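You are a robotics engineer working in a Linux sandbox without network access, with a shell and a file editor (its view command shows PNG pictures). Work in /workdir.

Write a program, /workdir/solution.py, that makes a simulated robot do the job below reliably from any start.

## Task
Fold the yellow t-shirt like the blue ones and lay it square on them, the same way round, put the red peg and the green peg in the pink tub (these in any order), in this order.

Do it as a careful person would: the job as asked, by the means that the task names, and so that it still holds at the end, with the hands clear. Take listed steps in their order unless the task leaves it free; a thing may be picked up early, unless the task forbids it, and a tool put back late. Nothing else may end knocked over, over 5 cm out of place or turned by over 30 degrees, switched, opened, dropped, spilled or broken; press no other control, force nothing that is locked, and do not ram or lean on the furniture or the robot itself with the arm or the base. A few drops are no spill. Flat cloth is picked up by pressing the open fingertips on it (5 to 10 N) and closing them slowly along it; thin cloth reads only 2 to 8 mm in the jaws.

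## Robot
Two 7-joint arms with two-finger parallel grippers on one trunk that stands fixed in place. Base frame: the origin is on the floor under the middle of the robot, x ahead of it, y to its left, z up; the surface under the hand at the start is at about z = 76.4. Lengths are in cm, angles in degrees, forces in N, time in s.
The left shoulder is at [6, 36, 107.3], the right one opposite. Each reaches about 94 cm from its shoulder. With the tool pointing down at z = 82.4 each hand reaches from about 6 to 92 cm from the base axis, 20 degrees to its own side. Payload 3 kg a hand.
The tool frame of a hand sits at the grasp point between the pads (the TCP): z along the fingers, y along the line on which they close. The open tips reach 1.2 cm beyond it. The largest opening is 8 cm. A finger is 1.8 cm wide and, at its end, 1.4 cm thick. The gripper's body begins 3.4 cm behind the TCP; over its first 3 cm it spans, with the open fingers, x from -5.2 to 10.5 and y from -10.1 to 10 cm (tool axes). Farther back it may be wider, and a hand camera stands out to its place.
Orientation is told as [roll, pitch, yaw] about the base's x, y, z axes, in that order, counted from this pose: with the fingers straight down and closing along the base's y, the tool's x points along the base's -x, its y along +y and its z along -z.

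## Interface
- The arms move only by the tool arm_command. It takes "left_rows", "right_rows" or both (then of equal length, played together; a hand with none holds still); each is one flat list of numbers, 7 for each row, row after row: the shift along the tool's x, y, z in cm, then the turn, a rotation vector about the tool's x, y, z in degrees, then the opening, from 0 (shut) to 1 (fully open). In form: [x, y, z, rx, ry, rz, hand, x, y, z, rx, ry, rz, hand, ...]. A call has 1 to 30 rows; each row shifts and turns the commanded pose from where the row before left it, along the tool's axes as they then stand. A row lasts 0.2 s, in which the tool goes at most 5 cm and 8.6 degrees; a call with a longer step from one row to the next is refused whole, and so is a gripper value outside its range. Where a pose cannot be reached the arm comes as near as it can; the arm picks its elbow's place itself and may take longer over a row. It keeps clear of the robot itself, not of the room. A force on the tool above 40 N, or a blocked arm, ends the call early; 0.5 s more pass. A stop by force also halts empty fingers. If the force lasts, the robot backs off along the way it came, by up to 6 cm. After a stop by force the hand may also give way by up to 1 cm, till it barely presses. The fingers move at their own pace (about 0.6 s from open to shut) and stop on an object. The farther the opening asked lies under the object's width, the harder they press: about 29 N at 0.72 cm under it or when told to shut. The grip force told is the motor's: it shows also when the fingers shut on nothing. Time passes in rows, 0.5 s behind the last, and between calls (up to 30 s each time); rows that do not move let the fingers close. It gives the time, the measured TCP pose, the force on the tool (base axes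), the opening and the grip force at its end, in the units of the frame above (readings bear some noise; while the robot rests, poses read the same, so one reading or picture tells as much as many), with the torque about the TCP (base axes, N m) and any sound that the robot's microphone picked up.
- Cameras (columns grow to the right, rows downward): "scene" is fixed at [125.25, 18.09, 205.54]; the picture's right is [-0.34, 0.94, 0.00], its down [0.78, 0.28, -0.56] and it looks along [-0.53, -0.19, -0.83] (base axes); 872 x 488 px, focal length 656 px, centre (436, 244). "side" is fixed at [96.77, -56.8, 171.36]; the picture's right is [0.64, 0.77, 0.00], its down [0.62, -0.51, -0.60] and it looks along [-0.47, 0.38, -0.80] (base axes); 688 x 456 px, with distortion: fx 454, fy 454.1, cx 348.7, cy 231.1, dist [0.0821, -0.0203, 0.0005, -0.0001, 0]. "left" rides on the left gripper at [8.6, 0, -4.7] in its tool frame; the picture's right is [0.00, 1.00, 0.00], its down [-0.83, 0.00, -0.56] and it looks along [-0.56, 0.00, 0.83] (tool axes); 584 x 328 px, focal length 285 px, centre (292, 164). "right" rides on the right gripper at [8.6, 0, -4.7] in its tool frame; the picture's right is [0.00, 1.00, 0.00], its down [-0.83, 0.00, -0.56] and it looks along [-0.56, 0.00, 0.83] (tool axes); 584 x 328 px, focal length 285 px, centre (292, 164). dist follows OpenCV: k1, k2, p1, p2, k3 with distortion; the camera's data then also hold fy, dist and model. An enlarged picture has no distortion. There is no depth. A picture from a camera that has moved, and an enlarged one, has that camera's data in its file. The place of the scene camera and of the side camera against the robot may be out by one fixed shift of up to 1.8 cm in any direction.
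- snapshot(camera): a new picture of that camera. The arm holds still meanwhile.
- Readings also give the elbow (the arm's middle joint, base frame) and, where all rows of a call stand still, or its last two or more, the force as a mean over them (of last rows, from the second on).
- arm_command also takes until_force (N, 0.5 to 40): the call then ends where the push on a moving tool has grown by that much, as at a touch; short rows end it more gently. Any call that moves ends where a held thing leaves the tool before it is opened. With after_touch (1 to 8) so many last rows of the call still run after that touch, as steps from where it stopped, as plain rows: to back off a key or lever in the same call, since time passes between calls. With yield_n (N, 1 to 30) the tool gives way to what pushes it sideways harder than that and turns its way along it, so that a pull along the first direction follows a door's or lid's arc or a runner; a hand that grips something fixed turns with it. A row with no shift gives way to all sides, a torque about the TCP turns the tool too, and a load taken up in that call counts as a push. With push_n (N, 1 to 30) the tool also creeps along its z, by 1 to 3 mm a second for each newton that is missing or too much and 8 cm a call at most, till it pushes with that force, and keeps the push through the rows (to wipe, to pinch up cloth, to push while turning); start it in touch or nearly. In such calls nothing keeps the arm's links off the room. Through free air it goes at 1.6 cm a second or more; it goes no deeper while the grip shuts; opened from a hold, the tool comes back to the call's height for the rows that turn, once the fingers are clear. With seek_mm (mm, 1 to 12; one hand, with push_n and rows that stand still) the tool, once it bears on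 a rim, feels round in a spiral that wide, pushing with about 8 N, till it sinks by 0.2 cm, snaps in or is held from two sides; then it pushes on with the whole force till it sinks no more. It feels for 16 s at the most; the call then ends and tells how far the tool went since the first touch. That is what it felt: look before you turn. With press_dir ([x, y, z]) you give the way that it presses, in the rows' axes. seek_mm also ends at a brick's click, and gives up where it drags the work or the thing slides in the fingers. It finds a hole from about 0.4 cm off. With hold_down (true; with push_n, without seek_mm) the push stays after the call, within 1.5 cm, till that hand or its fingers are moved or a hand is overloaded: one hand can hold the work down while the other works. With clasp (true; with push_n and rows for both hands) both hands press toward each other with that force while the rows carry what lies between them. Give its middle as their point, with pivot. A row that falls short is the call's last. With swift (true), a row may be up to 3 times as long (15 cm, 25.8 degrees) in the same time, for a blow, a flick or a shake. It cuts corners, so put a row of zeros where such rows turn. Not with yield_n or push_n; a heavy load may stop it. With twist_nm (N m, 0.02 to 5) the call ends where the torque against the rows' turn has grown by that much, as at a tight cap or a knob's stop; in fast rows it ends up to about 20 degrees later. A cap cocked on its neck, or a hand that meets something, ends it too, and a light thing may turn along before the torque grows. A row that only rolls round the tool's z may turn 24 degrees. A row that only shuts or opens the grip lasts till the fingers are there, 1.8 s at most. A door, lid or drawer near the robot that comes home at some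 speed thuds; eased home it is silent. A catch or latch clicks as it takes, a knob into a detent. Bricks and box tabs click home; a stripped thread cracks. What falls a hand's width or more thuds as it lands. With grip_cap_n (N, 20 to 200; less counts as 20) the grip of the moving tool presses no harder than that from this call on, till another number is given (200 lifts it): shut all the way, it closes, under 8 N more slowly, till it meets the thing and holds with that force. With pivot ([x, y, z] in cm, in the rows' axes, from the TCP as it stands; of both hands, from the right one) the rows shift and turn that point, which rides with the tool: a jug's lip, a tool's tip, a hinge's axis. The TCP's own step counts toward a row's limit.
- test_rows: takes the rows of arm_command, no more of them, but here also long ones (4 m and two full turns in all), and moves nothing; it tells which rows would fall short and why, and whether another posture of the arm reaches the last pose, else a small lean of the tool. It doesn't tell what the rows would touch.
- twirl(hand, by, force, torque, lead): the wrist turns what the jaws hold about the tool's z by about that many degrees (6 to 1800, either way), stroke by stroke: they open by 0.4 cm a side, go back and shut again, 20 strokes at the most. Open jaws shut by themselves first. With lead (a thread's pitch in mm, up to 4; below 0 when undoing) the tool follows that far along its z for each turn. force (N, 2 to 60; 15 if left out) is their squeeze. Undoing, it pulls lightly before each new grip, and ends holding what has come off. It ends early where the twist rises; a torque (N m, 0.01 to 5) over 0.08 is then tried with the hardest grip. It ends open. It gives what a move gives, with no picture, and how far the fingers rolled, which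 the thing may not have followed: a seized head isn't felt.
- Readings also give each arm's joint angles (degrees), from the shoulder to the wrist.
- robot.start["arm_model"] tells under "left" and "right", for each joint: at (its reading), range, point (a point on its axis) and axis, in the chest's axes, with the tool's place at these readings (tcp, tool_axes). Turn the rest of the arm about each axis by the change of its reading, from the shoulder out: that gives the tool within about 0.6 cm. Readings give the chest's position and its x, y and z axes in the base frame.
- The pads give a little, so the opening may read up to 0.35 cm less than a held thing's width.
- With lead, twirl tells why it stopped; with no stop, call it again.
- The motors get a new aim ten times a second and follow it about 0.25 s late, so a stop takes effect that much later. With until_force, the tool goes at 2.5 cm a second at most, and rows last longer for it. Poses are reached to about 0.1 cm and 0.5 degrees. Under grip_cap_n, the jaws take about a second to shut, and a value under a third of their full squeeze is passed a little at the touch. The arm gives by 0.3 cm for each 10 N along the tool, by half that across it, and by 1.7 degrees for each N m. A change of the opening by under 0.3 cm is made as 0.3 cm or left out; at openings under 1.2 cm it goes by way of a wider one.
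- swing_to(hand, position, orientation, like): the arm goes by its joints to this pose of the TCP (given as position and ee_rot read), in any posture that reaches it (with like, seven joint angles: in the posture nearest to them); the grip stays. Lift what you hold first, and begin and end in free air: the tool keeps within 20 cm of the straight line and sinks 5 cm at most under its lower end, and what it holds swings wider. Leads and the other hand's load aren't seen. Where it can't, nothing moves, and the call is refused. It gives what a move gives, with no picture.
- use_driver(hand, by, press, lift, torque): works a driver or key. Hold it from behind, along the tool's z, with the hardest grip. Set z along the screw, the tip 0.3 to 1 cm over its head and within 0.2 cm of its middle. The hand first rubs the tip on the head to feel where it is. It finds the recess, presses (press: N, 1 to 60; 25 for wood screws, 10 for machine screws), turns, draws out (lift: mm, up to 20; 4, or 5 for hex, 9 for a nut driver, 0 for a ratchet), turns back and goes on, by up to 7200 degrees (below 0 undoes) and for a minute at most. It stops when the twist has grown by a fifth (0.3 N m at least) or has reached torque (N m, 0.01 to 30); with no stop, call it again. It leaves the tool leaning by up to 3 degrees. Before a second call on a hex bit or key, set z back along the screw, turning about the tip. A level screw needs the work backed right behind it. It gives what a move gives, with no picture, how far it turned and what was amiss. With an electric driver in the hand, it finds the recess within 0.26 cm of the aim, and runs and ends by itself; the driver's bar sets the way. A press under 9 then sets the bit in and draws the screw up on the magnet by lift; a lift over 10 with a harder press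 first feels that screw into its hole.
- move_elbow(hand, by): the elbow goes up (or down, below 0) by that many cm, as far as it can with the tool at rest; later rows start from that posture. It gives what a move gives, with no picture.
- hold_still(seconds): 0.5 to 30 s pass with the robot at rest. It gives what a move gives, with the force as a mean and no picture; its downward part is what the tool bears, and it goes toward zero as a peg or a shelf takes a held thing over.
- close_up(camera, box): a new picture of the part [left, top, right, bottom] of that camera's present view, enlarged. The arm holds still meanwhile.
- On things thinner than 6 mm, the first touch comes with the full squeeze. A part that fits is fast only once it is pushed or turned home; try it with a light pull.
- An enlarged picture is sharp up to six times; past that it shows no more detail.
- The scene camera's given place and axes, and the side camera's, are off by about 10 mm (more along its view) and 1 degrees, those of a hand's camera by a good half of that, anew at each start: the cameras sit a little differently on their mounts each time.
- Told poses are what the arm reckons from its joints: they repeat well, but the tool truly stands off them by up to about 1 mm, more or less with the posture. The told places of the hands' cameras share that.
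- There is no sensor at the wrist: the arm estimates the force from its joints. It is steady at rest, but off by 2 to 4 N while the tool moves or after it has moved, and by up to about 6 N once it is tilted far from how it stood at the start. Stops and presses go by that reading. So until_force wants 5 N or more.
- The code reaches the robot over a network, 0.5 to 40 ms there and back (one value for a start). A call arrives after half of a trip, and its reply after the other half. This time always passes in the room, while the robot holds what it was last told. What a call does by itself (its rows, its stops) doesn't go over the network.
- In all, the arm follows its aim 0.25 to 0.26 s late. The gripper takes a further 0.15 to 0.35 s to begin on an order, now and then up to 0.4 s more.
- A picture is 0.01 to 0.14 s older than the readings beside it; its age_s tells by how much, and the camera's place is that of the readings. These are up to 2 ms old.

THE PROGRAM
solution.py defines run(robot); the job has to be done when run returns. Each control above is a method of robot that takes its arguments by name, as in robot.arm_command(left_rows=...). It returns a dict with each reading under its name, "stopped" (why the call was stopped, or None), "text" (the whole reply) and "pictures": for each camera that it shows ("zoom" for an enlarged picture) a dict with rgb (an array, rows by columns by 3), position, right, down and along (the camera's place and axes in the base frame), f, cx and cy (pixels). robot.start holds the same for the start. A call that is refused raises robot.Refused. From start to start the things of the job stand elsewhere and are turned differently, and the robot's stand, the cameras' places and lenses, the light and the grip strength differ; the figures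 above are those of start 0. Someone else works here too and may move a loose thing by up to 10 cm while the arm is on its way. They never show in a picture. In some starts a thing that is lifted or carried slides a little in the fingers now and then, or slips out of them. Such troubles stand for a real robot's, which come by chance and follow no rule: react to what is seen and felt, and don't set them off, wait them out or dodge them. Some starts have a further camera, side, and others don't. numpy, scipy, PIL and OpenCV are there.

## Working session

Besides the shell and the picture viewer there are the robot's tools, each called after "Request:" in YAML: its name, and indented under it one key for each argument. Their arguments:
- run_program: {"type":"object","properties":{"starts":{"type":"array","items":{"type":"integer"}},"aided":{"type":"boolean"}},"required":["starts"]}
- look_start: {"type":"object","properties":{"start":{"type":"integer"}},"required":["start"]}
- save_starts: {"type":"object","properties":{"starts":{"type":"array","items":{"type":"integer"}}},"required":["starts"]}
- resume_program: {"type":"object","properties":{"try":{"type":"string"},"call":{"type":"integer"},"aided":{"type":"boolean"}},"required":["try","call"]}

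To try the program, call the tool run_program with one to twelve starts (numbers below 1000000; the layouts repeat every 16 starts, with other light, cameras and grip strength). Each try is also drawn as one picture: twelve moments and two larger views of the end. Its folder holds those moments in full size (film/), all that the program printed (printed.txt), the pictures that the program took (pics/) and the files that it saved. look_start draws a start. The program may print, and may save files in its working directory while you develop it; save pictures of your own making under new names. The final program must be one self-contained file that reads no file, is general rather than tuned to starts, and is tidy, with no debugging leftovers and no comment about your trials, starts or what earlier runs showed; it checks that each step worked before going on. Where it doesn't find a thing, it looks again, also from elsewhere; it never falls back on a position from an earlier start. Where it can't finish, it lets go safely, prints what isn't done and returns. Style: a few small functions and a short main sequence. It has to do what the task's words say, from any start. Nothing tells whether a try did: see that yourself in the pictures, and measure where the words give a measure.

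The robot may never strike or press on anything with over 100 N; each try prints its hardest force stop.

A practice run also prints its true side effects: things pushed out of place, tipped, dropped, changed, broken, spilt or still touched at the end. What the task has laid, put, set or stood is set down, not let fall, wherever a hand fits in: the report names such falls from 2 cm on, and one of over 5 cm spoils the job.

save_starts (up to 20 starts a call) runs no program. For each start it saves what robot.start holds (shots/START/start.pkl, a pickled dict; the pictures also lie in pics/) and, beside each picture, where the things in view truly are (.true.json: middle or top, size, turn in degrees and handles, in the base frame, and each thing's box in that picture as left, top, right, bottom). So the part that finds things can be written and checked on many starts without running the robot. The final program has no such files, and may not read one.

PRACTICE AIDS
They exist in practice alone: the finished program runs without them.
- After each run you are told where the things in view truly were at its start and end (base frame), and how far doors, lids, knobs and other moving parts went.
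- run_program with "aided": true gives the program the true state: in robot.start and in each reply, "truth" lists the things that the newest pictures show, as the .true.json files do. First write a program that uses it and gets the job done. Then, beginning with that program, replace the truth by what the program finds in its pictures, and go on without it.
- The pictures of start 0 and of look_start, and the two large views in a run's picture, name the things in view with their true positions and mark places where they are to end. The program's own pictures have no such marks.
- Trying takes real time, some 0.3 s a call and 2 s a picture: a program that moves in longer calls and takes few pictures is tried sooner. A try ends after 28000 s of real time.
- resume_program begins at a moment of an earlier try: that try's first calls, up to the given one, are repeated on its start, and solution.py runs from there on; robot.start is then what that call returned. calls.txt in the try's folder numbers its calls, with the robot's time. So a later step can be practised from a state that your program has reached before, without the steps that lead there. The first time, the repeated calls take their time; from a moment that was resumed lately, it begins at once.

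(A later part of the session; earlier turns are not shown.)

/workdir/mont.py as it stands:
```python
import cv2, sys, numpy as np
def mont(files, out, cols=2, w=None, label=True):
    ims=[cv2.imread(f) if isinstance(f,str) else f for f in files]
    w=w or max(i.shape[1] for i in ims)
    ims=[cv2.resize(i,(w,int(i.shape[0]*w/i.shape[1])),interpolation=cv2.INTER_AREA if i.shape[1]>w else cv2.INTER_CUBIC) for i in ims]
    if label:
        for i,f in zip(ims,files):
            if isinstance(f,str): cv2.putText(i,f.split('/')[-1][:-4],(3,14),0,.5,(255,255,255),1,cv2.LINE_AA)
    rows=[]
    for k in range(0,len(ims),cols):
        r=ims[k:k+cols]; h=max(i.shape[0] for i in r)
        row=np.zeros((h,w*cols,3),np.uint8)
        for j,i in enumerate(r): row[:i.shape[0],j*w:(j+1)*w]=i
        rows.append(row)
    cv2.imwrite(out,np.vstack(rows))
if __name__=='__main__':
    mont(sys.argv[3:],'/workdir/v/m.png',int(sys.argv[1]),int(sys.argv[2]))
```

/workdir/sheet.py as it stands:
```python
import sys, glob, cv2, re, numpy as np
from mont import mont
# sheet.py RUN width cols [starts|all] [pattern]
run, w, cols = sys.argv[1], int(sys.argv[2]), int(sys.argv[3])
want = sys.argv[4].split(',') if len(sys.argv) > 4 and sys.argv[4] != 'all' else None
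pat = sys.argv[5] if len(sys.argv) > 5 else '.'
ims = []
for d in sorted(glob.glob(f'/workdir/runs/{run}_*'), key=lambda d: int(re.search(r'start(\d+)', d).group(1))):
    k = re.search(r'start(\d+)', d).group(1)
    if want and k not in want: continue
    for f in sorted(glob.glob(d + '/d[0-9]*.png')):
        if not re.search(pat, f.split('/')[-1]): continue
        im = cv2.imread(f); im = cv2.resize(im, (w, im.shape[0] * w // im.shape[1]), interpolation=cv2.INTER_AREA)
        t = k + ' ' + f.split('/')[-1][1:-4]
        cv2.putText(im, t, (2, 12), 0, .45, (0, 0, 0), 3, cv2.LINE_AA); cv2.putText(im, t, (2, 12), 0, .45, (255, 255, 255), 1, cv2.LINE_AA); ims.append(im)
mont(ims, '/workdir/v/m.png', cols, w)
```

Request:
run_program:
  starts: [0,1,2,3,4,5,6,7,10,12,13,14]
  aided: true

```text
start 0: the program ran to its end; ended at 342 s after 140 calls; force stops 0; side effects: none; picture: runs/013_start0/film.png
truly, at the start (base frame, cm): yellow t-shirt middle [55.1, -58.7, 78.6], its own corners (two of the hem, then the upper outer ends) [[49.8, -60.3, 76.7], [55.6, -58.1, 76.6], [57.5, -65.2, 76.5], [52.3, -46.7, 76.6]], the middle of its top edge [60.1, -55.8, 76.6], 22% lying open; red peg middle [75.8, 27.3, 78.0], turned 8.0 degrees; pink tub top [73.7, 36.3, 77.6], turned -69.0 degrees; green peg middle [73.8, 19.5, 78.0], turned -11.0 degrees; folded blue t-shirt middle [54.6, 28.5, 80.3], turned -81.0 degrees; washing board middle [62.0, 29.0, 76.8], turned -82.0 degrees; folded blue t-shirt middle [54.8, 28.3, 78.2], turned -84.0 degrees; right tool box catch middle [78.8, -47.7, 89.6], turned to 0.0 degrees (shut 0.0, open 100.0); peg tub middle [73.7, 36.3, 79.2], turned -69.0 degrees
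truly, at the end (base frame, cm): yellow t-shirt middle [69.4, -7.8, 77.1], its own corners (two of the hem, then the upper outer ends) [[80.0, -31.4, 76.8], [57.0, -28.2, 76.6], [63.0, 1.7, 76.5], [68.7, 1.0, 77.1]], the middle of its top edge [71.9, 10.9, 76.6], 73% lying open; red peg middle [73.6, 36.4, 78.4], turned 112.0 degrees; pink tub top [73.7, 36.6, 77.6], turned -69.0 degrees; green peg middle [73.9, 36.6, 80.0], turned 20.0 degrees; folded blue t-shirt middle [54.7, 28.5, 80.3], turned -81.0 degrees; folded blue t-shirt middle [54.9, 28.2, 78.2], turned -84.0 degrees
truly, parts that move: right tool box catch turns from 0 (shut) to 100 (open) degrees: 0 at the start, 0 to 0 on the way, 0 at the end; tool box lid turns from 0 (shut) to 105 (open) degrees: -0 at the start, -0 to -0 on the way, -0 at the end; left tool box catch turns from 0 (shut) to 100 (open) degrees: 0 at the start, 0 to 0 on the way, 0 at the end; spray bottle trigger turns from 0 (shut) to 20 (open) degrees: -0 at the start, -0 to -0 on the way, -0 at the end

start 1: the program crashed; ended at 485 s after 234 calls; force stops 0; side effects: none; picture: runs/013_start1/film.png
truly, at the start (base frame, cm): yellow t-shirt middle [41.2, -52.5, 78.6], its own corners (two of the hem, then the upper outer ends) [[36.4, -55.3, 76.7], [41.5, -51.9, 76.6], [45.1, -58.3, 76.5], [35.6, -41.5, 76.6]], the middle of its top edge [45.4, -48.5, 76.6], 22% lying open; red peg middle [67.5, 37.1, 78.0], turned -156.0 degrees; pink tub top [64.0, 47.0, 77.6], turned -79.0 degrees; green peg middle [64.9, 27.5, 77.8], turned -86.0 degrees; right tool box catch middle [68.8, -37.7, 89.6], turned to 0.0 degrees (shut 0.0, open 100.0); folded blue t-shirt middle [44.6, 37.5, 80.3], turned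 -77.0 degrees; peg tub middle [64.0, 47.0, 79.2], turned -79.0 degrees; washing board middle [52.0, 38.5, 76.8], turned -79.0 degrees; folded blue t-shirt middle [44.8, 37.3, 78.2], turned -80.0 degrees; tool box lid middle [80.0, -48.7, 93.0], turned to -0.0 degrees (shut 0.0, open 105.0); left tool box catch middle [91.2, -37.7, 89.6], turned to 0.0 degrees (shut 0.0, open 100.0); spray bottle trigger middle [101.7, -26.6, 98.9], turned to -0.0 degrees (shut 0.0, open 20.0); tool box middle [80.0, -49.0, 82.5], turned 180.0 degrees
truly, at the end (base frame, cm): yellow t-shirt middle [60.0, -0.1, 77.1], its own corners (two of the hem, then the upper outer ends) [[70.5, -23.3, 76.8], [48.4, -21.3, 76.6], [45.2, 9.8, 76.5], [59.8, 10.7, 77.5]], the middle of its top edge [61.9, 19.0, 76.6], 70% lying open; red peg middle [63.9, 47.3, 78.4], turned 112.0 degrees; pink tub top [64.0, 47.0, 77.6], turned -79.0 degrees; green peg middle [64.9, 27.5, 77.8], turned -86.0 degrees; peg tub middle [64.0, 47.0, 79.2], turned -79.0 degrees; washing board middle [52.0, 38.5, 76.8], turned -79.0 degrees; folded blue t-shirt middle [44.6, 37.5, 80.3], turned -77.0 degrees; folded blue t-shirt middle [44.8, 37.3, 78.2], turned -80.0 degrees; right tool box catch middle [68.8, -37.7, 89.6], turned to 0.0 degrees (shut 0.0, open 100.0); blue cloth middle [85.0, 74.5, 77.6], its own corners [[80.5, 79.3, 76.7], [80.1, 78.4, 77.3], [78.5, 77.4, 77.3], [80.3, 79.2, 78.5]], 29% lying open
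truly, parts that move: right tool box catch turns from 0 (shut) to 100 (open) degrees: 0 at the start, 0 to 0 on the way, 0 at the end; tool box lid turns from 0 (shut) to 105 (open) degrees: -0 at the start, -0 to -0 on the way, -0 at the end; left tool box catch turns from 0 (shut) to 100 (open) degrees: 0 at the start, 0 to 0 on the way, 0 at the end; spray bottle trigger turns from 0 (shut) to 20 (open) degrees: -0 at the start, -0 to -0 on the way, -0 at the end
Traceback (most recent call last):
  File "solution.py", line 923, in run
    stow_pegs(arms, room)
    ~~~~~~~~~^^^^^^^^^^^^
  File "solution.py", line 891, in stow_pegs
    stowed = pegs_in_tub(arms, room)
  File "solution.py", line 877, in pegs_in_tub
    rgb, tub = find(arms, "pink tub", pink, room.tub, 26, TUB_RIM)
               ~~~~^^^^^^^^^^^^^^^^^^^^^^^^^^^^^^^^^^^^^^^^^^^^^^^
  File "solution.py", line 319, in find
    rgb = plan_view(arms.look(spot, camera_height), height)
                    ~~~~~~~~~^^^^^^^^^^^^^^^^^^^^^
  File "solution.py", line 215, in look
    self.follow([self.rise(), {hand: view_pose(hand, xy, height), other: parked(other), "grip": 8}])
    ~~~~~~~~~~~^^^^^^^^^^^^^^^^^^^^^^^^^^^^^^^^^^^^^^^^^^^^^^^^^^^^^^^^^^^^^^^^^^^^^^^^^^^^^^^^^^^^^
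  File "solution.py", line 188, in follow
    raise Trouble(self.state["stopped"] or "a pose was out of reach")
<run_path>.Trouble: a pose was out of reach

start 2: the program crashed; ended at 413 s after 184 calls; force stops 6, the hardest at 40 N; side effects: none; picture: runs/013_start2/film.png
truly, at the start (base frame, cm): yellow t-shirt middle [44.5, -51.7, 78.6], its own corners (two of the hem, then the upper outer ends) [[39.1, -53.0, 76.7], [45.1, -51.3, 76.6], [46.4, -58.5, 76.5], [42.7, -39.6, 76.5]], the middle of its top edge [49.8, -49.3, 76.6], 22% lying open; red peg middle [66.3, 21.3, 77.2], turned -9.0 degrees; pink tub top [65.5, 41.0, 77.6], turned -90.0 degrees; green peg middle [66.6, 32.0, 78.0], turned 145.0 degrees; right tool box catch middle [68.8, -37.7, 89.6], turned to 0.0 degrees (shut 0.0, open 100.0); folded blue t-shirt middle [44.6, 35.5, 80.3], turned -89.0 degrees; folded blue t-shirt middle [44.5, 34.7, 78.2], turned -91.0 degrees; washing board middle [52.0, 35.0, 76.8], turned -90.0 degrees; peg tub middle [65.5, 41.0, 79.2], turned -90.0 degrees; tool box lid middle [80.0, -48.7, 93.0], turned to -0.0 degrees (shut 0.0, open 105.0); left tool box catch middle [91.2, -37.7, 89.6], turned to 0.0 degrees (shut 0.0, open 100.0)
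truly, at the end (base frame, cm): yellow t-shirt middle [59.6, -7.0, 77.3], its own corners (two of the hem, then the upper outer ends) [[51.8, 14.0, 76.6], [62.3, 13.5, 76.8], [58.1, -17.2, 76.9], [45.7, -13.2, 76.5]], the middle of its top edge [64.1, -24.6, 77.4], 68% lying open; red peg middle [66.3, 21.3, 77.2], turned -9.0 degrees; pink tub top [65.5, 41.0, 77.6], turned -90.0 degrees; green peg middle [66.6, 32.0, 78.0], turned 145.0 degrees; washing board middle [52.0, 35.0, 76.8], turned -90.0 degrees; folded blue t-shirt middle [44.6, 35.5, 80.3], turned -89.0 degrees; peg tub middle [65.5, 41.0, 79.2], turned -90.0 degrees; folded blue t-shirt middle [44.5, 34.7, 78.2], turned -91.0 degrees; tape measure middle [97.0, 7.5, 79.7], turned -60.0 degrees; right tool box catch middle [68.8, -37.7, 89.6], turned to 0.0 degrees (shut 0.0, open 100.0)
truly, parts that move: right tool box catch turns from 0 (shut) to 100 (open) degrees: 0 at the start, 0 to 0 on the way, 0 at the end; tool box lid turns from 0 (shut) to 105 (open) degrees: -0 at the start, -0 to -0 on the way, -0 at the end; left tool box catch turns from 0 (shut) to 100 (open) degrees: 0 at the start, 0 to 0 on the way, 0 at the end; spray bottle trigger turns from 0 (shut) to 20 (open) degrees: -0 at the start, -0 to -0 on the way, -0 at the end
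Traceback (most recent call last):
  File "solution.py", line 923, in run
    stow_pegs(arms, room)
    ~~~~~~~~~^^^^^^^^^^^^
  File "solution.py", line 900, in stow_pegs
    raise Trouble("a peg would not go into the tub")
<run_path>.Trouble: a peg would not go into the tub

start 3: the program crashed; ended at 341 s after 164 calls; force stops 0; side effects: none; picture: runs/013_start3/film.png
truly, at the start (base frame, cm): yellow t-shirt middle [46.5, -57.2, 78.6], its own corners (two of the hem, then the upper outer ends) [[41.5, -59.7, 76.7], [46.9, -56.6, 76.6], [49.9, -63.3, 76.5], [41.8, -45.9, 76.6]], the middle of its top edge [51.0, -53.6, 76.6], 22% lying open; red peg middle [70.5, 26.5, 78.0], turned 0.0 degrees; pink tub top [70.5, 36.0, 77.6], turned -90.0 degrees; green peg middle [70.5, 21.5, 78.0], turned 0.0 degrees; folded blue t-shirt middle [49.6, 30.5, 80.3], turned -89.0 degrees; folded blue t-shirt middle [49.5, 29.7, 78.2], turned -91.0 degrees; washing board middle [57.0, 30.0, 76.8], turned -90.0 degrees; right tool box catch middle [73.8, -42.7, 89.6], turned to 0.0 degrees (shut 0.0, open 100.0); peg tub middle [70.5, 36.0, 79.2], turned -90.0 degrees
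truly, at the end (base frame, cm): yellow t-shirt middle [60.2, -10.8, 77.9], its own corners (two of the hem, then the upper outer ends) [[69.8, 8.1, 76.6], [65.9, 5.8, 79.5], [44.1, -16.6, 76.7], [50.1, -20.6, 77.5]], the middle of its top edge [64.6, -29.5, 76.6], 37% lying open; red peg middle [70.5, 26.5, 78.0], turned 0.0 degrees; pink tub top [70.5, 36.0, 77.6], turned -90.0 degrees; green peg middle [70.5, 21.5, 78.0], turned 0.0 degrees; peg tub middle [70.5, 36.0, 79.2], turned -90.0 degrees; washing board middle [57.0, 30.0, 76.8], turned -90.0 degrees; folded blue t-shirt middle [49.6, 30.5, 80.3], turned -89.0 degrees; folded blue t-shirt middle [49.5, 29.7, 78.2], turned -91.0 degrees; white foot panel middle [106.0, 35.0, 77.8], turned 1.0 degrees; right tool box catch middle [73.8, -42.7, 89.6], turned to 0.0 degrees (shut 0.0, open 100.0)
truly, parts that move: right tool box catch turns from 0 (shut) to 100 (open) degrees: 0 at the start, 0 to 0 on the way, 0 at the end; tool box lid turns from 0 (shut) to 105 (open) degrees: -0 at the start, -0 to -0 on the way, -0 at the end; left tool box catch turns from 0 (shut) to 100 (open) degrees: 0 at the start, 0 to 0 on the way, 0 at the end
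Traceback (most recent call last):
  File "solution.py", line 923, in run
    stow_pegs(arms, room)
    ~~~~~~~~~^^^^^^^^^^^^
  File "solution.py", line 900, in stow_pegs
    raise Trouble("a peg would not go into the tub")
<run_path>.Trouble: a peg would not go into the tub

start 4: the program ran to its end; ended at 320 s after 133 calls; force stops 1, the hardest at 40 N; side effects: none; picture: runs/013_start4/film.png
truly, at the start (base frame, cm): yellow t-shirt middle [48.5, -46.5, 78.6], its own corners (two of the hem, then the upper outer ends) [[43.1, -47.9, 76.7], [49.0, -45.9, 76.6], [50.7, -53.1, 76.5], [46.1, -34.4, 76.6]], the middle of its top edge [53.6, -43.8, 76.6], 22% lying open; red peg middle [70.5, 36.5, 78.0], turned 0.0 degrees; pink tub top [70.5, 46.0, 77.6], turned -90.0 degrees; green peg middle [67.7, 31.0, 78.0], turned 91.0 degrees; right tool box catch middle [73.8, -32.7, 89.6], turned to 0.0 degrees (shut 0.0, open 100.0); folded blue t-shirt middle [49.6, 40.5, 80.3], turned -89.0 degrees; folded blue t-shirt middle [49.5, 39.7, 78.2], turned -91.0 degrees; washing board middle [57.0, 40.0, 76.8], turned -90.0 degrees; peg tub middle [70.5, 46.0, 79.2], turned -90.0 degrees; tool box lid middle [85.0, -43.7, 93.0], turned to -0.0 degrees (shut 0.0, open 105.0); left tool box catch middle [96.2, -32.7, 89.6], turned to 0.0 degrees (shut 0.0, open 100.0)
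truly, at the end (base frame, cm): yellow t-shirt middle [48.6, -1.1, 77.9], its own corners (two of the hem, then the upper outer ends) [[46.5, 13.8, 79.8], [42.7, 0.0, 79.2], [50.8, -15.0, 76.5], [51.7, 0.2, 76.5]], the middle of its top edge [52.9, -16.4, 76.7], 35% lying open; red peg middle [70.5, 46.1, 78.4], turned 110.0 degrees; pink tub top [70.5, 46.0, 77.6], turned -90.0 degrees; green peg middle [70.6, 46.0, 80.0], turned 21.0 degrees; folded blue t-shirt middle [49.6, 40.5, 80.3], turned -89.0 degrees; folded blue t-shirt middle [49.5, 39.7, 78.2], turned -91.0 degrees; washing board middle [57.0, 40.0, 76.8], turned -90.0 degrees
truly, parts that move: right tool box catch turns from 0 (shut) to 100 (open) degrees: 0 at the start, 0 to 0 on the way, 0 at the end; tool box lid turns from 0 (shut) to 105 (open) degrees: -0 at the start, -0 to -0 on the way, -0 at the end; left tool box catch turns from 0 (shut) to 100 (open) degrees: 0 at the start, 0 to 0 on the way, 0 at the end; spray bottle trigger turns from 0 (shut) to 20 (open) degrees: -0 at the start, -0 to -0 on the way, -0 at the end

start 5: the program crashed; ended at 257 s after 101 calls; force stops 2, the hardest at 43 N; side effects: none; picture: runs/013_start5/film.png
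truly, at the start (base frame, cm): yellow t-shirt middle [39.8, -40.8, 78.6], its own corners (two of the hem, then the upper outer ends) [[34.3, -41.7, 76.7], [40.3, -40.4, 76.6], [41.2, -47.7, 76.5], [38.7, -28.6, 76.6]], the middle of its top edge [45.2, -38.7, 76.6], 22% lying open; red peg middle [62.9, 33.4, 78.0], turned 90.0 degrees; pink tub top [60.5, 46.0, 77.6], turned -90.0 degrees; green peg middle [56.7, 27.1, 77.8], turned 51.0 degrees; right tool box catch middle [63.8, -32.7, 89.6], turned to 0.0 degrees (shut 0.0, open 100.0); left tool box catch middle [86.2, -32.7, 89.6], turned to 0.0 degrees (shut 0.0, open 100.0); peg tub middle [60.5, 46.0, 79.2], turned -90.0 degrees; tool box lid middle [75.0, -43.7, 93.0], turned to -0.0 degrees (shut 0.0, open 105.0); spray bottle trigger middle [96.7, -21.6, 98.9], turned to -0.0 degrees (shut 0.0, open 20.0); washing board middle [47.0, 40.0, 76.8], turned -90.0 degrees; folded blue t-shirt middle [39.6, 40.5, 80.3], turned -89.0 degrees; folded blue t-shirt middle [39.5, 39.7, 78.2], turned -91.0 degrees; tool box middle [75.0, -44.0, 82.5], turned 180.0 degrees; spray bottle middle [98.0, -25.0, 89.9], turned -70.0 degrees; sponge middle [98.0, -8.0, 78.0]
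truly, at the end (base frame, cm): yellow t-shirt middle [57.0, 3.3, 77.0], its own corners (two of the hem, then the upper outer ends) [[46.9, -18.4, 76.7], [67.3, -19.3, 77.3], [56.6, 14.1, 77.0], [45.3, 8.4, 77.2]], the middle of its top edge [60.8, 22.8, 76.6], 72% lying open; red peg middle [62.9, 33.4, 78.0], turned 90.0 degrees; pink tub top [60.5, 46.0, 77.6], turned -90.0 degrees; green peg middle [56.7, 27.1, 77.8], turned 51.0 degrees; peg tub middle [60.5, 46.0, 79.2], turned -90.0 degrees; washing board middle [47.0, 40.0, 76.8], turned -90.0 degrees; folded blue t-shirt middle [39.6, 40.5, 80.3], turned -89.0 degrees; folded blue t-shirt middle [39.5, 39.7, 78.2], turned -91.0 degrees; right tool box catch middle [63.8, -32.7, 89.6], turned to 0.0 degrees (shut 0.0, open 100.0); white foot panel middle [96.0, 45.0, 77.8], turned 1.0 degrees; tool box lid middle [75.0, -43.7, 93.0], turned to -0.0 degrees (shut 0.0, open 105.0); blue cloth middle [80.0, 79.5, 77.6], its own corners [[75.6, 84.3, 76.7], [75.1, 83.4, 77.3], [73.5, 82.4, 77.3], [75.3, 84.2, 78.5]], 29% lying open
truly, parts that move: right tool box catch turns from 0 (shut) to 100 (open) degrees: 0 at the start, 0 to 0 on the way, 0 at the end; left tool box catch turns from 0 (shut) to 100 (open) degrees: 0 at the start, 0 to 0 on the way, 0 at the end; tool box lid turns from 0 (shut) to 105 (open) degrees: -0 at the start, -0 to -0 on the way, -0 at the end; spray bottle trigger turns from 0 (shut) to 20 (open) degrees: -0 at the start, -0 to -0 on the way, -0 at the end
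Traceback (most recent call last):
  File "solution.py", line 923, in run
    stow_pegs(arms, room)
    ~~~~~~~~~^^^^^^^^^^^^
  File "solution.py", line 891, in stow_pegs
    stowed = pegs_in_tub(arms, room)
  File "solution.py", line 877, in pegs_in_tub
    rgb, tub = find(arms, "pink tub", pink, room.tub, 26, TUB_RIM)
               ~~~~^^^^^^^^^^^^^^^^^^^^^^^^^^^^^^^^^^^^^^^^^^^^^^^
  File "solution.py", line 319, in find
    rgb = plan_view(arms.look(spot, camera_height), height)
                    ~~~~~~~~~^^^^^^^^^^^^^^^^^^^^^
  File "solution.py", line 215, in look
    self.follow([self.rise(), {hand: view_pose(hand, xy, height), other: parked(other), "grip": 8}])
    ~~~~~~~~~~~^^^^^^^^^^^^^^^^^^^^^^^^^^^^^^^^^^^^^^^^^^^^^^^^^^^^^^^^^^^^^^^^^^^^^^^^^^^^^^^^^^^^^
  File "solution.py", line 188, in follow
    raise Trouble(self.state["stopped"] or "a pose was out of reach")
<run_path>.Trouble: a pose was out of reach

start 6: the program ran to its end; ended at 338 s after 140 calls; force stops 0; side effects: none; picture: runs/013_start6/film.png
truly, at the start (base frame, cm): yellow t-shirt middle [42.7, -48.7, 78.6], its own corners (two of the hem, then the upper outer ends) [[37.6, -51.1, 76.7], [43.1, -48.1, 76.6], [46.0, -54.9, 76.5], [38.2, -37.3, 76.5]], the middle of its top edge [47.2, -45.2, 76.6], 22% lying open; red peg middle [67.7, 25.5, 78.0], turned 72.0 degrees; pink tub top [65.6, 41.8, 77.6], turned -91.0 degrees; green peg middle [62.2, 22.8, 77.8], turned -115.0 degrees; right tool box catch middle [68.8, -37.7, 89.6], turned to 0.0 degrees (shut 0.0, open 100.0); folded blue t-shirt middle [44.6, 36.7, 80.3], turned -90.0 degrees; washing board middle [52.0, 36.0, 76.8], turned -91.0 degrees; folded blue t-shirt middle [44.5, 35.8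, 78.2], turned -92.0 degrees; peg tub middle [65.6, 41.8, 79.2], turned -91.0 degrees; tool box lid middle [80.0, -48.7, 93.0], turned to -0.0 degrees (shut 0.0, open 105.0)
truly, at the end (base frame, cm): yellow t-shirt middle [60.1, -4.0, 77.0], its own corners (two of the hem, then the upper outer ends) [[69.7, 3.0, 77.4], [48.0, 18.0, 78.0], [38.7, -13.6, 76.6], [60.9, -14.0, 77.3]], the middle of its top edge [62.4, -23.1, 76.6], 74% lying open; red peg middle [64.9, 41.9, 78.4], turned -70.0 degrees; pink tub top [65.8, 41.9, 77.6], turned -90.0 degrees; green peg middle [66.4, 42.5, 79.7], turned 19.0 degrees; folded blue t-shirt middle [44.6, 36.7, 80.3], turned -90.0 degrees; folded blue t-shirt middle [44.5, 35.8, 78.2], turned -92.0 degrees; washing board middle [52.0, 36.0, 76.8], turned -91.0 degrees; right tool box catch middle [68.8, -37.7, 89.6], turned to 0.0 degrees (shut 0.0, open 100.0)
truly, parts that move: right tool box catch turns from 0 (shut) to 100 (open) degrees: 0 at the start, 0 to 0 on the way, 0 at the end; tool box lid turns from 0 (shut) to 105 (open) degrees: -0 at the start, -0 to -0 on the way, -0 at the end; left tool box catch turns from 0 (shut) to 100 (open) degrees: 0 at the start, 0 to 0 on the way, 0 at the end; spray bottle trigger turns from 0 (shut) to 20 (open) degrees: -0 at the start, -0 to -0 on the way, -0 at the end

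start 7: the program ran to its end; ended at 345 s after 161 calls; force stops 2, the hardest at 40 N; side effects: none; picture: runs/013_start7/film.png
truly, at the start (base frame, cm): yellow t-shirt middle [40.6, -86.6, 78.6], its own corners (two of the hem, then the upper outer ends) [[35.1, -87.7, 76.7], [41.2, -86.2, 76.6], [42.3, -93.4, 76.5], [39.2, -74.4, 76.6]], the middle of its top edge [45.9, -84.3, 76.6], 22% lying open; red peg middle [60.5, -3.5, 78.0], turned 0.0 degrees; pink tub top [60.5, 6.0, 77.6], turned -90.0 degrees; green peg middle [62.7, -11.1, 78.0], turned 56.0 degrees; folded blue t-shirt middle [39.6, 0.5, 80.3], turned -89.0 degrees; folded blue t-shirt middle [39.5, -0.3, 78.2], turned -91.0 degrees; washing board middle [47.0, 0.0, 76.8], turned -90.0 degrees; peg tub middle [60.5, 6.0, 79.2], turned -90.0 degrees; right tool box catch middle [63.8, -72.7, 89.6], turned to 0.0 degrees (shut 0.0, open 100.0)
truly, at the end (base frame, cm): yellow t-shirt middle [56.0, -33.3, 76.9], its own corners (two of the hem, then the upper outer ends) [[42.2, -54.7, 76.7], [66.5, -56.2, 77.2], [56.3, -22.4, 77.6], [36.0, -21.4, 77.1]], the middle of its top edge [59.2, -14.0, 76.6], 79% lying open; red peg middle [60.7, 6.1, 78.4], turned 110.0 degrees; pink tub top [60.5, 6.0, 77.6], turned -90.0 degrees; green peg middle [60.6, 6.0, 80.0], turned -157.0 degrees; right tool box catch middle [63.8, -72.7, 89.6], turned to 0.0 degrees (shut 0.0, open 100.0)
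truly, parts that move: right tool box catch turns from 0 (shut) to 100 (open) degrees: 0 at the start, 0 to 0 on the way, 0 at the end; tool box lid turns from 0 (shut) to 105 (open) degrees: -0 at the start, -0 to -0 on the way, -0 at the end; left tool box catch turns from 0 (shut) to 100 (open) degrees: 0 at the start, 0 to 0 on the way, 0 at the end; spray bottle trigger turns from 0 (shut) to 20 (open) degrees: -0 at the start, -0 to -0 on the way, -0 at the end

start 10: the program crashed; ended at 610 s after 284 calls; force stops 9, the hardest at 40 N; side effects: none; picture: runs/013_start10/film.png
truly, at the start (base frame, cm): yellow t-shirt middle [36.5, -47.2, 78.6], its own corners (two of the hem, then the upper outer ends) [[31.5, -49.7, 76.7], [36.9, -46.6, 76.6], [39.9, -53.4, 76.5], [31.9, -35.8, 76.6]], the middle of its top edge [41.0, -43.6, 76.6], 22% lying open; red peg middle [57.5, 25.9, 77.2], turned 168.0 degrees; pink tub top [60.2, 46.7, 77.6], turned -87.0 degrees; green peg middle [58.4, 37.1, 78.0], turned -153.0 degrees; right tool box catch middle [63.8, -32.7, 89.6], turned to 0.0 degrees (shut 0.0, open 100.0); folded blue t-shirt middle [39.6, 40.3, 80.3], turned -86.0 degrees; folded blue t-shirt middle [39.8, 39.6, 78.2], turned -89.0 degrees; washing board middle [47.0, 40.1, 76.8], turned -87.0 degrees; tool box lid middle [75.0, -43.7, 93.0], turned to -0.0 degrees (shut 0.0, open 105.0); peg tub middle [60.2, 46.7, 79.2], turned -87.0 degrees; tool box middle [75.0, -44.0, 82.5], turned 180.0 degrees
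truly, at the end (base frame, cm): yellow t-shirt middle [50.1, -7.9, 77.0], its own corners (two of the hem, then the upper outer ends) [[63.8, -28.5, 77.7], [44.7, -14.8, 76.6], [55.0, 19.4, 77.1], [33.5, -24.0, 76.9]], the middle of its top edge [36.2, 1.9, 76.6], 66% lying open; red peg middle [60.5, 46.4, 78.4], turned -69.0 degrees; pink tub top [60.2, 46.7, 77.6], turned -87.0 degrees; green peg middle [59.6, 48.5, 79.4], turned -154.0 degrees; right tool box catch middle [63.8, -33.4, 89.6], turned to 0.0 degrees (shut 0.0, open 100.0); tool box lid middle [75.1, -44.4, 93.0], turned to -0.0 degrees (shut 0.0, open 105.0)
truly, parts that move: right tool box catch turns from 0 (shut) to 100 (open) degrees: 0 at the start, 0 to 0 on the way, 0 at the end; tool box lid turns from 0 (shut) to 105 (open) degrees: -0 at the start, -0 to -0 on the way, -0 at the end; spray bottle trigger turns from 0 (shut) to 20 (open) degrees: -0 at the start, -0 to -0 on the way, -0 at the end; left tool box catch turns from 0 (shut) to 100 (open) degrees: 0 at the start, 0 to 0 on the way, 0 at the end
Traceback (most recent call last):
  File "solution.py", line 923, in run
    stow_pegs(arms, room)
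    ~~~~~~~~~^^^^^^^^^^^^
  File "solution.py", line 900, in stow_pegs
    raise Trouble("a peg would not go into the tub")
<run_path>.Trouble: a peg would not go into the tub

start 12: the program ran to its end; ended at 327 s after 129 calls; force stops 1, the hardest at 40 N; side effects: none; picture: runs/013_start12/film.png
truly, at the start (base frame, cm): yellow t-shirt middle [54.5, -49.9, 78.6], its own corners (two of the hem, then the upper outer ends) [[49.3, -51.9, 76.7], [54.9, -49.4, 76.6], [57.3, -56.4, 76.5], [50.9, -38.2, 76.6]], the middle of its top edge [59.3, -46.8, 76.6], 22% lying open; red peg middle [80.5, 26.5, 78.0], turned 0.0 degrees; pink tub top [80.5, 36.0, 77.6], turned -90.0 degrees; green peg middle [79.2, 18.7, 78.0], turned -63.0 degrees; folded blue t-shirt middle [59.6, 30.5, 80.3], turned -89.0 degrees; folded blue t-shirt middle [59.5, 29.6, 78.2], turned -91.0 degrees; washing board middle [67.0, 30.0, 76.8], turned -90.0 degrees; right tool box catch middle [83.8, -42.7, 89.6], turned to 0.0 degrees (shut 0.0, open 100.0); peg tub middle [80.5, 36.0, 79.2], turned -90.0 degrees
truly, at the end (base frame, cm): yellow t-shirt middle [74.6, -14.1, 78.1], its own corners (two of the hem, then the upper outer ends) [[76.6, 10.8, 77.7], [70.9, -13.1, 78.3], [75.1, -31.0, 77.2], [63.0, -17.7, 76.6]], the middle of its top edge [72.9, -28.5, 76.7], 27% lying open; red peg middle [80.5, 36.1, 78.4], turned -70.0 degrees; pink tub top [80.5, 36.0, 77.6], turned -90.0 degrees; green peg middle [80.1, 35.8, 80.0], turned -163.0 degrees; folded blue t-shirt middle [59.6, 30.5, 80.3], turned -89.0 degrees
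truly, parts that move: right tool box catch turns from 0 (shut) to 100 (open) degrees: 0 at the start, 0 to 0 on the way, 0 at the end; tool box lid turns from 0 (shut) to 105 (open) degrees: -0 at the start, -0 to -0 on the way, -0 at the end

start 13: the program ran to its end; ended at 345 s after 136 calls; force stops 3, the hardest at 40 N; side effects: none; picture: runs/013_start13/film.png
truly, at the start (base frame, cm): yellow t-shirt middle [35.6, -77.7, 78.6], its own corners (two of the hem, then the upper outer ends) [[30.4, -79.7, 76.7], [36.1, -77.2, 76.6], [38.4, -84.1, 76.5], [32.0, -66.0, 76.6]], the middle of its top edge [40.4, -74.6, 76.6], 22% lying open; red peg middle [60.3, 5.6, 78.0], turned -2.0 degrees; pink tub top [61.9, 14.9, 77.6], turned -174.0 degrees; green peg middle [56.7, -2.1, 78.0], turned -3.0 degrees; folded blue t-shirt middle [39.5, 10.4, 80.3], turned -91.0 degrees; folded blue t-shirt middle [39.4, 9.4, 78.2], turned -93.0 degrees; washing board middle [46.9, 9.6, 76.8], turned -92.0 degrees; peg tub middle [61.9, 14.9, 79.2], turned -174.0 degrees; right tool box catch middle [63.8, -62.7, 89.6], turned to 0.0 degrees (shut 0.0, open 100.0)
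truly, at the end (base frame, cm): yellow t-shirt middle [56.2, -27.6, 76.9], its own corners (two of the hem, then the upper outer ends) [[67.1, -50.6, 77.4], [43.4, -49.0, 77.3], [35.3, -16.3, 76.7], [57.1, -17.6, 77.5]], the middle of its top edge [58.8, -8.1, 76.6], 80% lying open; red peg middle [61.6, 14.9, 78.4], turned 108.0 degrees; pink tub top [61.9, 14.9, 77.6], turned -174.0 degrees; green peg middle [62.1, 15.0, 80.0], turned 18.0 degrees; right tool box catch middle [64.2, -65.1, 89.6], turned to 0.0 degrees (shut 0.0, open 100.0)
truly, parts that move: right tool box catch turns from 0 (shut) to 100 (open) degrees: 0 at the start, 0 to 0 on the way, 0 at the end; tool box lid turns from 0 (shut) to 105 (open) degrees: -0 at the start, -0 to -0 on the way, -0 at the end; left tool box catch turns from 0 (shut) to 100 (open) degrees: 0 at the start, 0 to 0 on the way, 0 at the end

start 14: the program ran to its end; ended at 395 s after 165 calls; force stops 3, the hardest at 40 N; side effects: none; picture: runs/013_start14/film.png
truly, at the start (base frame, cm): yellow t-shirt middle [41.5, -80.1, 78.6], its own corners (two of the hem, then the upper outer ends) [[36.6, -82.8, 76.7], [41.9, -79.5, 76.6], [45.2, -86.1, 76.5], [36.4, -69.0, 76.5]], the middle of its top edge [45.9, -76.3, 76.6], 22% lying open; red peg middle [60.5, -3.5, 78.0], turned 0.0 degrees; pink tub top [60.5, 6.0, 77.6], turned -90.0 degrees; green peg middle [61.4, -10.9, 78.0], turned -168.0 degrees; peg tub middle [60.5, 6.0, 79.2], turned -90.0 degrees; washing board middle [47.0, 0.0, 76.8], turned -90.0 degrees; folded blue t-shirt middle [39.6, 0.5, 80.3], turned -89.0 degrees; right tool box catch middle [63.8, -72.7, 89.6], turned to 0.0 degrees (shut 0.0,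 open 100.0); folded blue t-shirt middle [39.5, -0.3, 78.2], turned -91.0 degrees
truly, at the end (base frame, cm): yellow t-shirt middle [57.7, -35.4, 76.9], its own corners (two of the hem, then the upper outer ends) [[69.0, -60.5, 77.8], [43.4, -55.4, 76.6], [37.2, -20.4, 76.8], [54.9, -29.5, 77.3]], the middle of its top edge [62.0, -16.0, 76.6], 75% lying open; red peg middle [60.5, 6.0, 78.4], turned 110.0 degrees; pink tub top [60.5, 6.0, 77.6], turned -90.0 degrees; green peg middle [60.9, 6.1, 80.0], turned 20.0 degrees; right tool box catch middle [63.8, -72.7, 89.6], turned to 0.0 degrees (shut 0.0, open 100.0)
truly, parts that move: right tool box catch turns from 0 (shut) to 100 (open) degrees: 0 at the start, 0 to 0 on the way, 0 at the end; tool box lid turns from 0 (shut) to 105 (open) degrees: -0 at the start, -0 to -0 on the way, -0 at the end; left tool box catch turns from 0 (shut) to 100 (open) degrees: 0 at the start, 0 to 0 on the way, 0 at the end
```

```bash
cd /workdir; for k in 0 7 5; do echo == $k; grep -v snapshot runs/013_start$k/log.txt | grep -E 'TROUBLE|MISSED|room|calib|far edge|strip|packet|force|blocked|left the|no plan|SHIRT' | cut -c1-210 | head -14; done; python3 sheet.py 013 160 12 0,1,2,3,4,5 'trail|tips|side|first|second|strip|packet|stacked'
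```

```text
== 0
calib [-0.4, 0.66, -0.04, -0.18, -0.67, 0.9] 245 0.41839497220973243
calib [-0.3, -0.43, -0.35, -0.19, 0.33, -0.29] 239 0.32117708457142413
room [54.9 27.2] 38.25 15.5 -48.25 -12.5 ['pile', 'red peg', 'tub', 'green peg', 'board', 'tall']
#25 t=51.1 real 181 r30: [ 51.2 -49.5  91.2] [ -0.   0. -75.] F0.2 o0.06  stopped in row 3 (right hand): the held thing left the tool; the commanded pose is now the measured one stopped in row 3 (right hand): t
TROUBLE stopped in row 3 (right hand): the held thing left the tool; the commanded pose is now the measured one
   PINCH MISSED ['right']
TROUBLE the t-shirt would not lie flat
SHIRT NOT DONE
#112 t=300.1 real 2060 l11: [75.7 27.5 78.4] [  0.   0. 180.] F2.1 o4.0 {'until_force': 5} stopped in row 10 (left hand): the force on the tool changed by as much as was asked; the commanded pose now lies on th
#118 t=312.1 real 2078 l17: [73.7 36.2 79.1] [  0.   0. -70.] F-1.1 o1.55 {'until_force': 5} stopped in row 17 (left hand): the force on the tool changed by as much as was asked; the commanded pose now lies on 
#128 t=325.4 real 2096 l11: [73.7 19.6 78.4] [  0.  -0. 170.] F0.5 o4.0 {'until_force': 5} stopped in row 9 (left hand): the force on the tool changed by as much as was asked; the commanded pose now lies on the
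#134 t=333.4 real 2108 l17: [73.7 36.5 80.8] [   0.    0. -160.] F1.3 o1.52 {'until_force': 5} stopped in row 11 (left hand): the force on the tool changed by as much as was asked; the commanded pose now lies o
== 7
calib [0.35, -0.4, 0.63, -0.18, -0.01, -0.95] 245 0.4152239949203391
calib [0.1, 0.72, -0.02, -0.55, -0.15, 0.67] 260 0.33667415453353455
room [39.2  0.6] 24.25 -12.0 -73.0 -36.6 ['pile', 'red peg', 'green peg', 'tub', 'board', 'tall']
#79 t=164.7 real 1020 l16: [ 39.8 -22.1  77.7] [  0.  -0. 105.] F-0.3 o3.42 r16: [ 34.2 -66.8  78.5] [  0.  -8. -97.] F0.6 o3.38 {'push_n': 8} stopped in row 5 (left hand): the force on the tool passed its limi
#91 t=199.9 real 1131 l16: [ 39.7 -22.8  77.7] [  0.  -0. -97.] F0.0 o1.35 r16: [ 34.5 -66.8  78. ] [  0.  -0. -97.] F1.8 o1.36 {'push_n': 8} stopped in row 13 (left hand): the force on the tool passed its limi
TROUBLE the t-shirt would not lie flat
SHIRT NOT DONE
#133 t=292.8 real 1945 l11: [60.3 -3.5 78.4] [  0.  -0. 180.] F0.6 o3.96 {'until_force': 5} stopped in row 10 (left hand): the force on the tool changed by as much as was asked; the commanded pose now lies on t
#139 t=304.2 real 1964 l17: [60.6  6.  79.2] [ -0.   0. -70.] F0.4 o1.53 {'until_force': 5} stopped in row 17 (left hand): the force on the tool changed by as much as was asked; the commanded pose now lies on t
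#149 t=322.1 real 1990 l11: [ 64.4 -10.3  78.5] [ -0.   0. -84.] F0.5 o4.0 {'until_force': 5} stopped in row 9 (left hand): the force on the tool changed by as much as was asked; the commanded pose now lies on 
#155 t=332.2 real 2013 l17: [60.7  6.  80.8] [-0.  0. 20.] F1.2 o1.59 {'until_force': 5} stopped in row 12 (left hand): the force on the tool changed by as much as was asked; the commanded pose now lies on the 
== 5
calib [0.13, 0.02, 0.33, 0.12, -0.22, -1.54] 255 0.4297319524408181
calib [0.89, -0.74, -0.43, -0.4, -0.12, -0.28] 266 0.3923592433752958
room [39.2 40.2] 24.25 27.75 -33.5 -0.25 ['pile', 'red peg', 'green peg', 'tub', 'board', 'tall']
#26 t=44.9 real 108 r16: [ 37.9 -31.4  78.7] [  0.  -0. -85.] F3.9 o0.84 {'push_n': 8} stopped in row 14 (right hand): the held thing left the tool; the commanded pose is now the measured one stopped in row 14 
#43 t=93.3 real 526 l16: [39.6 18.1 78.3] [ -0.   0. -98.] F4.8 o3.42 r16: [ 33.8 -19.6  78.1] [ 0. -1. 82.] F0.4 o3.28 {'push_n': 8} stopped in row 6 (right hand): the force on the tool passed its limit at 40 
#51 t=112.4 real 589 l16: [39.7 18.2 78.3] [  -0.   -0. -100.] F2.9 o3.42 r16: [ 33.3 -19.9  78. ] [ 0. -0. 80.] F7.0 o3.36 {'push_n': 8} stopped in row 6 (right hand): the force on the tool passed its limit at
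#85 t=212.8 real 1391 l16: [48.1 16.7 78. ] [  0.   0. -94.] F2.5 o0.4 r16: [ 45.6 -17.2  78. ] [-0. -0. 86.] F1.1 o0.61 {'push_n': 8} stopped in row 15 (right hand): the held thing left the tool; the commanded
TROUBLE the t-shirt would not lie flat
SHIRT NOT DONE
```

View /workdir/v/m.png

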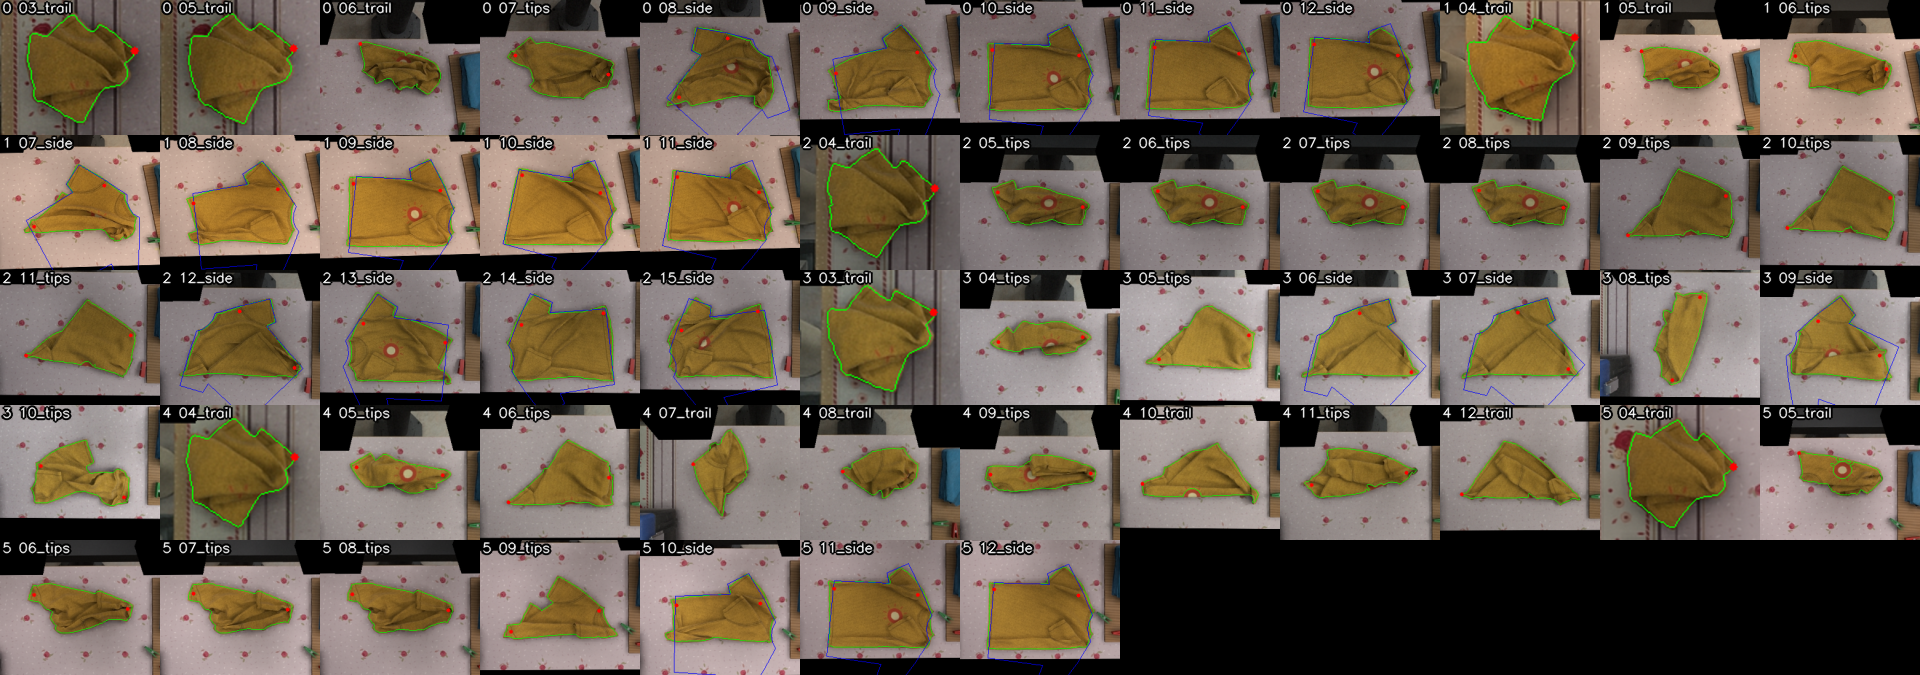

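```bash
cd /workdir; for k in 0 5 7; do echo == $k; grep -E 'sides' runs/013_start$k/log.txt | tail -4 | cut -c1-170; done; grep -hE 'passed its limit|blocked' runs/013_start{5,7,13,4,12}/log.txt | sed -E 's/stopped in (row [0-9]+ \([a-z]+).*/\1/' | cut -c1-190; grep -B1 -A1 -hE 'out of reach' runs/013_start{5,1}/log.txt | grep -v test | tail -4| cut -c1-330; python3 - <<'E'
import glob,cv2
from mont import mont
fs=[]
for k in (0,1,5,6,7,13,14,2):
    for f in sorted(glob.glob(f'runs/013_start{k}/d*_side.png'))[-2:]:
        im=cv2.resize(cv2.imread(f)[10:205,20:240],None,fx=1.45,fy=1.45,interpolation=cv2.INTER_CUBIC); cv2.putText(im,f'{k} '+f.split('/')[-1][1:3],(2,14),0,.5,(255,255,255),1,cv2.LINE_AA); fs.append(im)
mont(fs,'v/m.png',6,319)
E
```

```text
== 0
   sides [(0.79, [70.9, 11.3, 98.8, 1.0], 2.4, False), (0.72, [54.6, 6.5, 111.9, -1.0], 2.2, False)]
   sides [(0.86, [72.5, 10.0, 85.8, 1.0], 2.2, True), (0.74, [53.5, 6.2, 117.5, -1.0], 4.0, False)]
   sides [(0.83, [73.0, 11.2, 84.8, 1.0], 1.8, False), (0.72, [53.8, 7.4, 118.9, -1.0], 4.4, False)]
   sides [(0.75, [75.3, 9.0, 81.5, 1.0], 1.8, False), (0.7, [53.9, 5.5, 121.6, -1.0], 4.7, False)]
== 5
   sides [(0.67, [54.0, 21.0, 114.3, 1.0], 9.7, False), (0.53, [35.5, 2.5, 156.1, -1.0], 18.5, False)]
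   sides [(0.73, [57.6, 22.1, 89.3, 1.0], 1.4, False), (0.63, [33.6, 18.9, 109.3, -1.0], 3.7, False)]
   sides [(0.8, [61.6, 21.7, 84.4, 1.0], 1.5, False), (0.75, [41.9, 18.1, 119.9, -1.0], 5.5, False)]
   sides [(0.84, [61.5, 22.7, 85.3, 1.0], 1.5, False), (0.72, [41.7, 19.0, 119.0, -1.0], 4.3, False)]
== 7
   sides [(0.49, [32.8, -38.7, 150.2, 1.0], 23.8, False), (0.46, [45.6, -42.9, 11.1, -1.0], 20.1, False)]
   sides [(0.51, [31.5, -39.3, 153.8, 1.0], 23.4, False), (0.47, [45.7, -42.6, 10.8, -1.0], 20.1, False)]
   sides [(0.83, [36.9, -28.8, 136.2, 1.0], 5.6, True), (0.65, [32.5, -27.2, 120.3, -1.0], 4.9, False)]
   sides [(0.87, [60.4, -15.2, 91.0, 1.0], 2.0, False), (0.73, [41.5, -21.0, 123.7, -1.0], 6.7, False)]
#43 t=93.3 real 526 l16: [39.6 18.1 78.3] [ -0.   0. -98.] F4.8 o3.42 r16: [ 33.8 -19.6  78.1] [ 0. -1. 82.] F0.4 o3.28 {'push_n': 8} row 6 (right
#51 t=112.4 real 589 l16: [39.7 18.2 78.3] [  -0.   -0. -100.] F2.9 o3.42 r16: [ 33.3 -19.9  78. ] [ 0. -0. 80.] F7.0 o3.36 {'push_n': 8} row 6 (right
#79 t=164.7 real 1020 l16: [ 39.8 -22.1  77.7] [  0.  -0. 105.] F-0.3 o3.42 r16: [ 34.2 -66.8  78.5] [  0.  -8. -97.] F0.6 o3.38 {'push_n': 8} row 5 (left
#91 t=199.9 real 1131 l16: [ 39.7 -22.8  77.7] [  0.  -0. -97.] F0.0 o1.35 r16: [ 34.5 -66.8  78. ] [  0.  -0. -97.] F1.8 o1.36 {'push_n': 8} row 13 (left
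#50 t=129.5 real 869 l16: [ 49.5 -15.3  78.5] [  0.  -0. -75.] F0.4 o3.37 r16: [ 60.  -54.1  77.7] [  0.   8. 105.] F1.0 o3.38 {'push_n': 8} row 5 (right
#59 t=151.4 real 969 l16: [ 49.5 -15.8  78. ] [  0.  -0. -72.] F2.0 o2.57 r16: [ 61.6 -53.   77.6] [  0.   0. 108.] F0.8 o3.19 {'push_n': 8} row 10 (right
#85 t=238.3 real 1689 l16: [ 35.4 -29.2  77.9] [ -0.  -0. -48.] F3.3 o2.43 r16: [ 59.5 -56.2  77.6] [  0.   0. -48.] F-0.3 o2.2 {'push_n': 8} row 11 (right
#43 t=101.0 real 538 l16: [57.4 19.6 78.2] [  0.   0. -76.] F3.6 o1.79 r16: [ 67.7 -21.2  77.6] [ -0.   0. 104.] F1.8 o1.91 {'push_n': 8} row 12 (right
#70 t=200.4 real 1336 l16: [81.3 10.9 77.8] [  -0.   18. -119.] F1.2 o3.37 r16: [ 61.8 -24.1  78.1] [ 0.  0. 61.] F-0.5 o3.37 {'push_n': 8} row 5 (left
#101 t=256.7 real 1877 l14: [56.7 44.8 94.1] [   3.   26. -173.] F0.5 o8.0 r14: [ 36.1 -50.  112.5] [-0.  0. 70.] F-0.3 o8.0   left hand out of reach, approached as far as the arm can: row 14 (row 14: joint 7 at its end (1 is at the shoulder); short by 2.4 cm and 7.0 degrees)
--
#233 t=481.1 real 2232 l1: [ 66.5  30.1 126.1] [  0.  29. 180.] F0.3 o3.17 r1: [ 36.1 -50.  112.5] [-0.  0. 70.] F1.1 o3.19  
#234 t=484.5 real 2235 l9: [59.9 44.7 98.3] [  -0.   29. -180.] F-0.3 o7.99 r9: [ 36.  -50.  112.5] [ 0. -0. 70.] F0.9 o7.99   left hand out of reach, approached as far as the arm can: row 9 (row 9: joint 3, 7 at its end (1 is at the shoulder); short by 4.8 cm and 0.0 degrees)
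```

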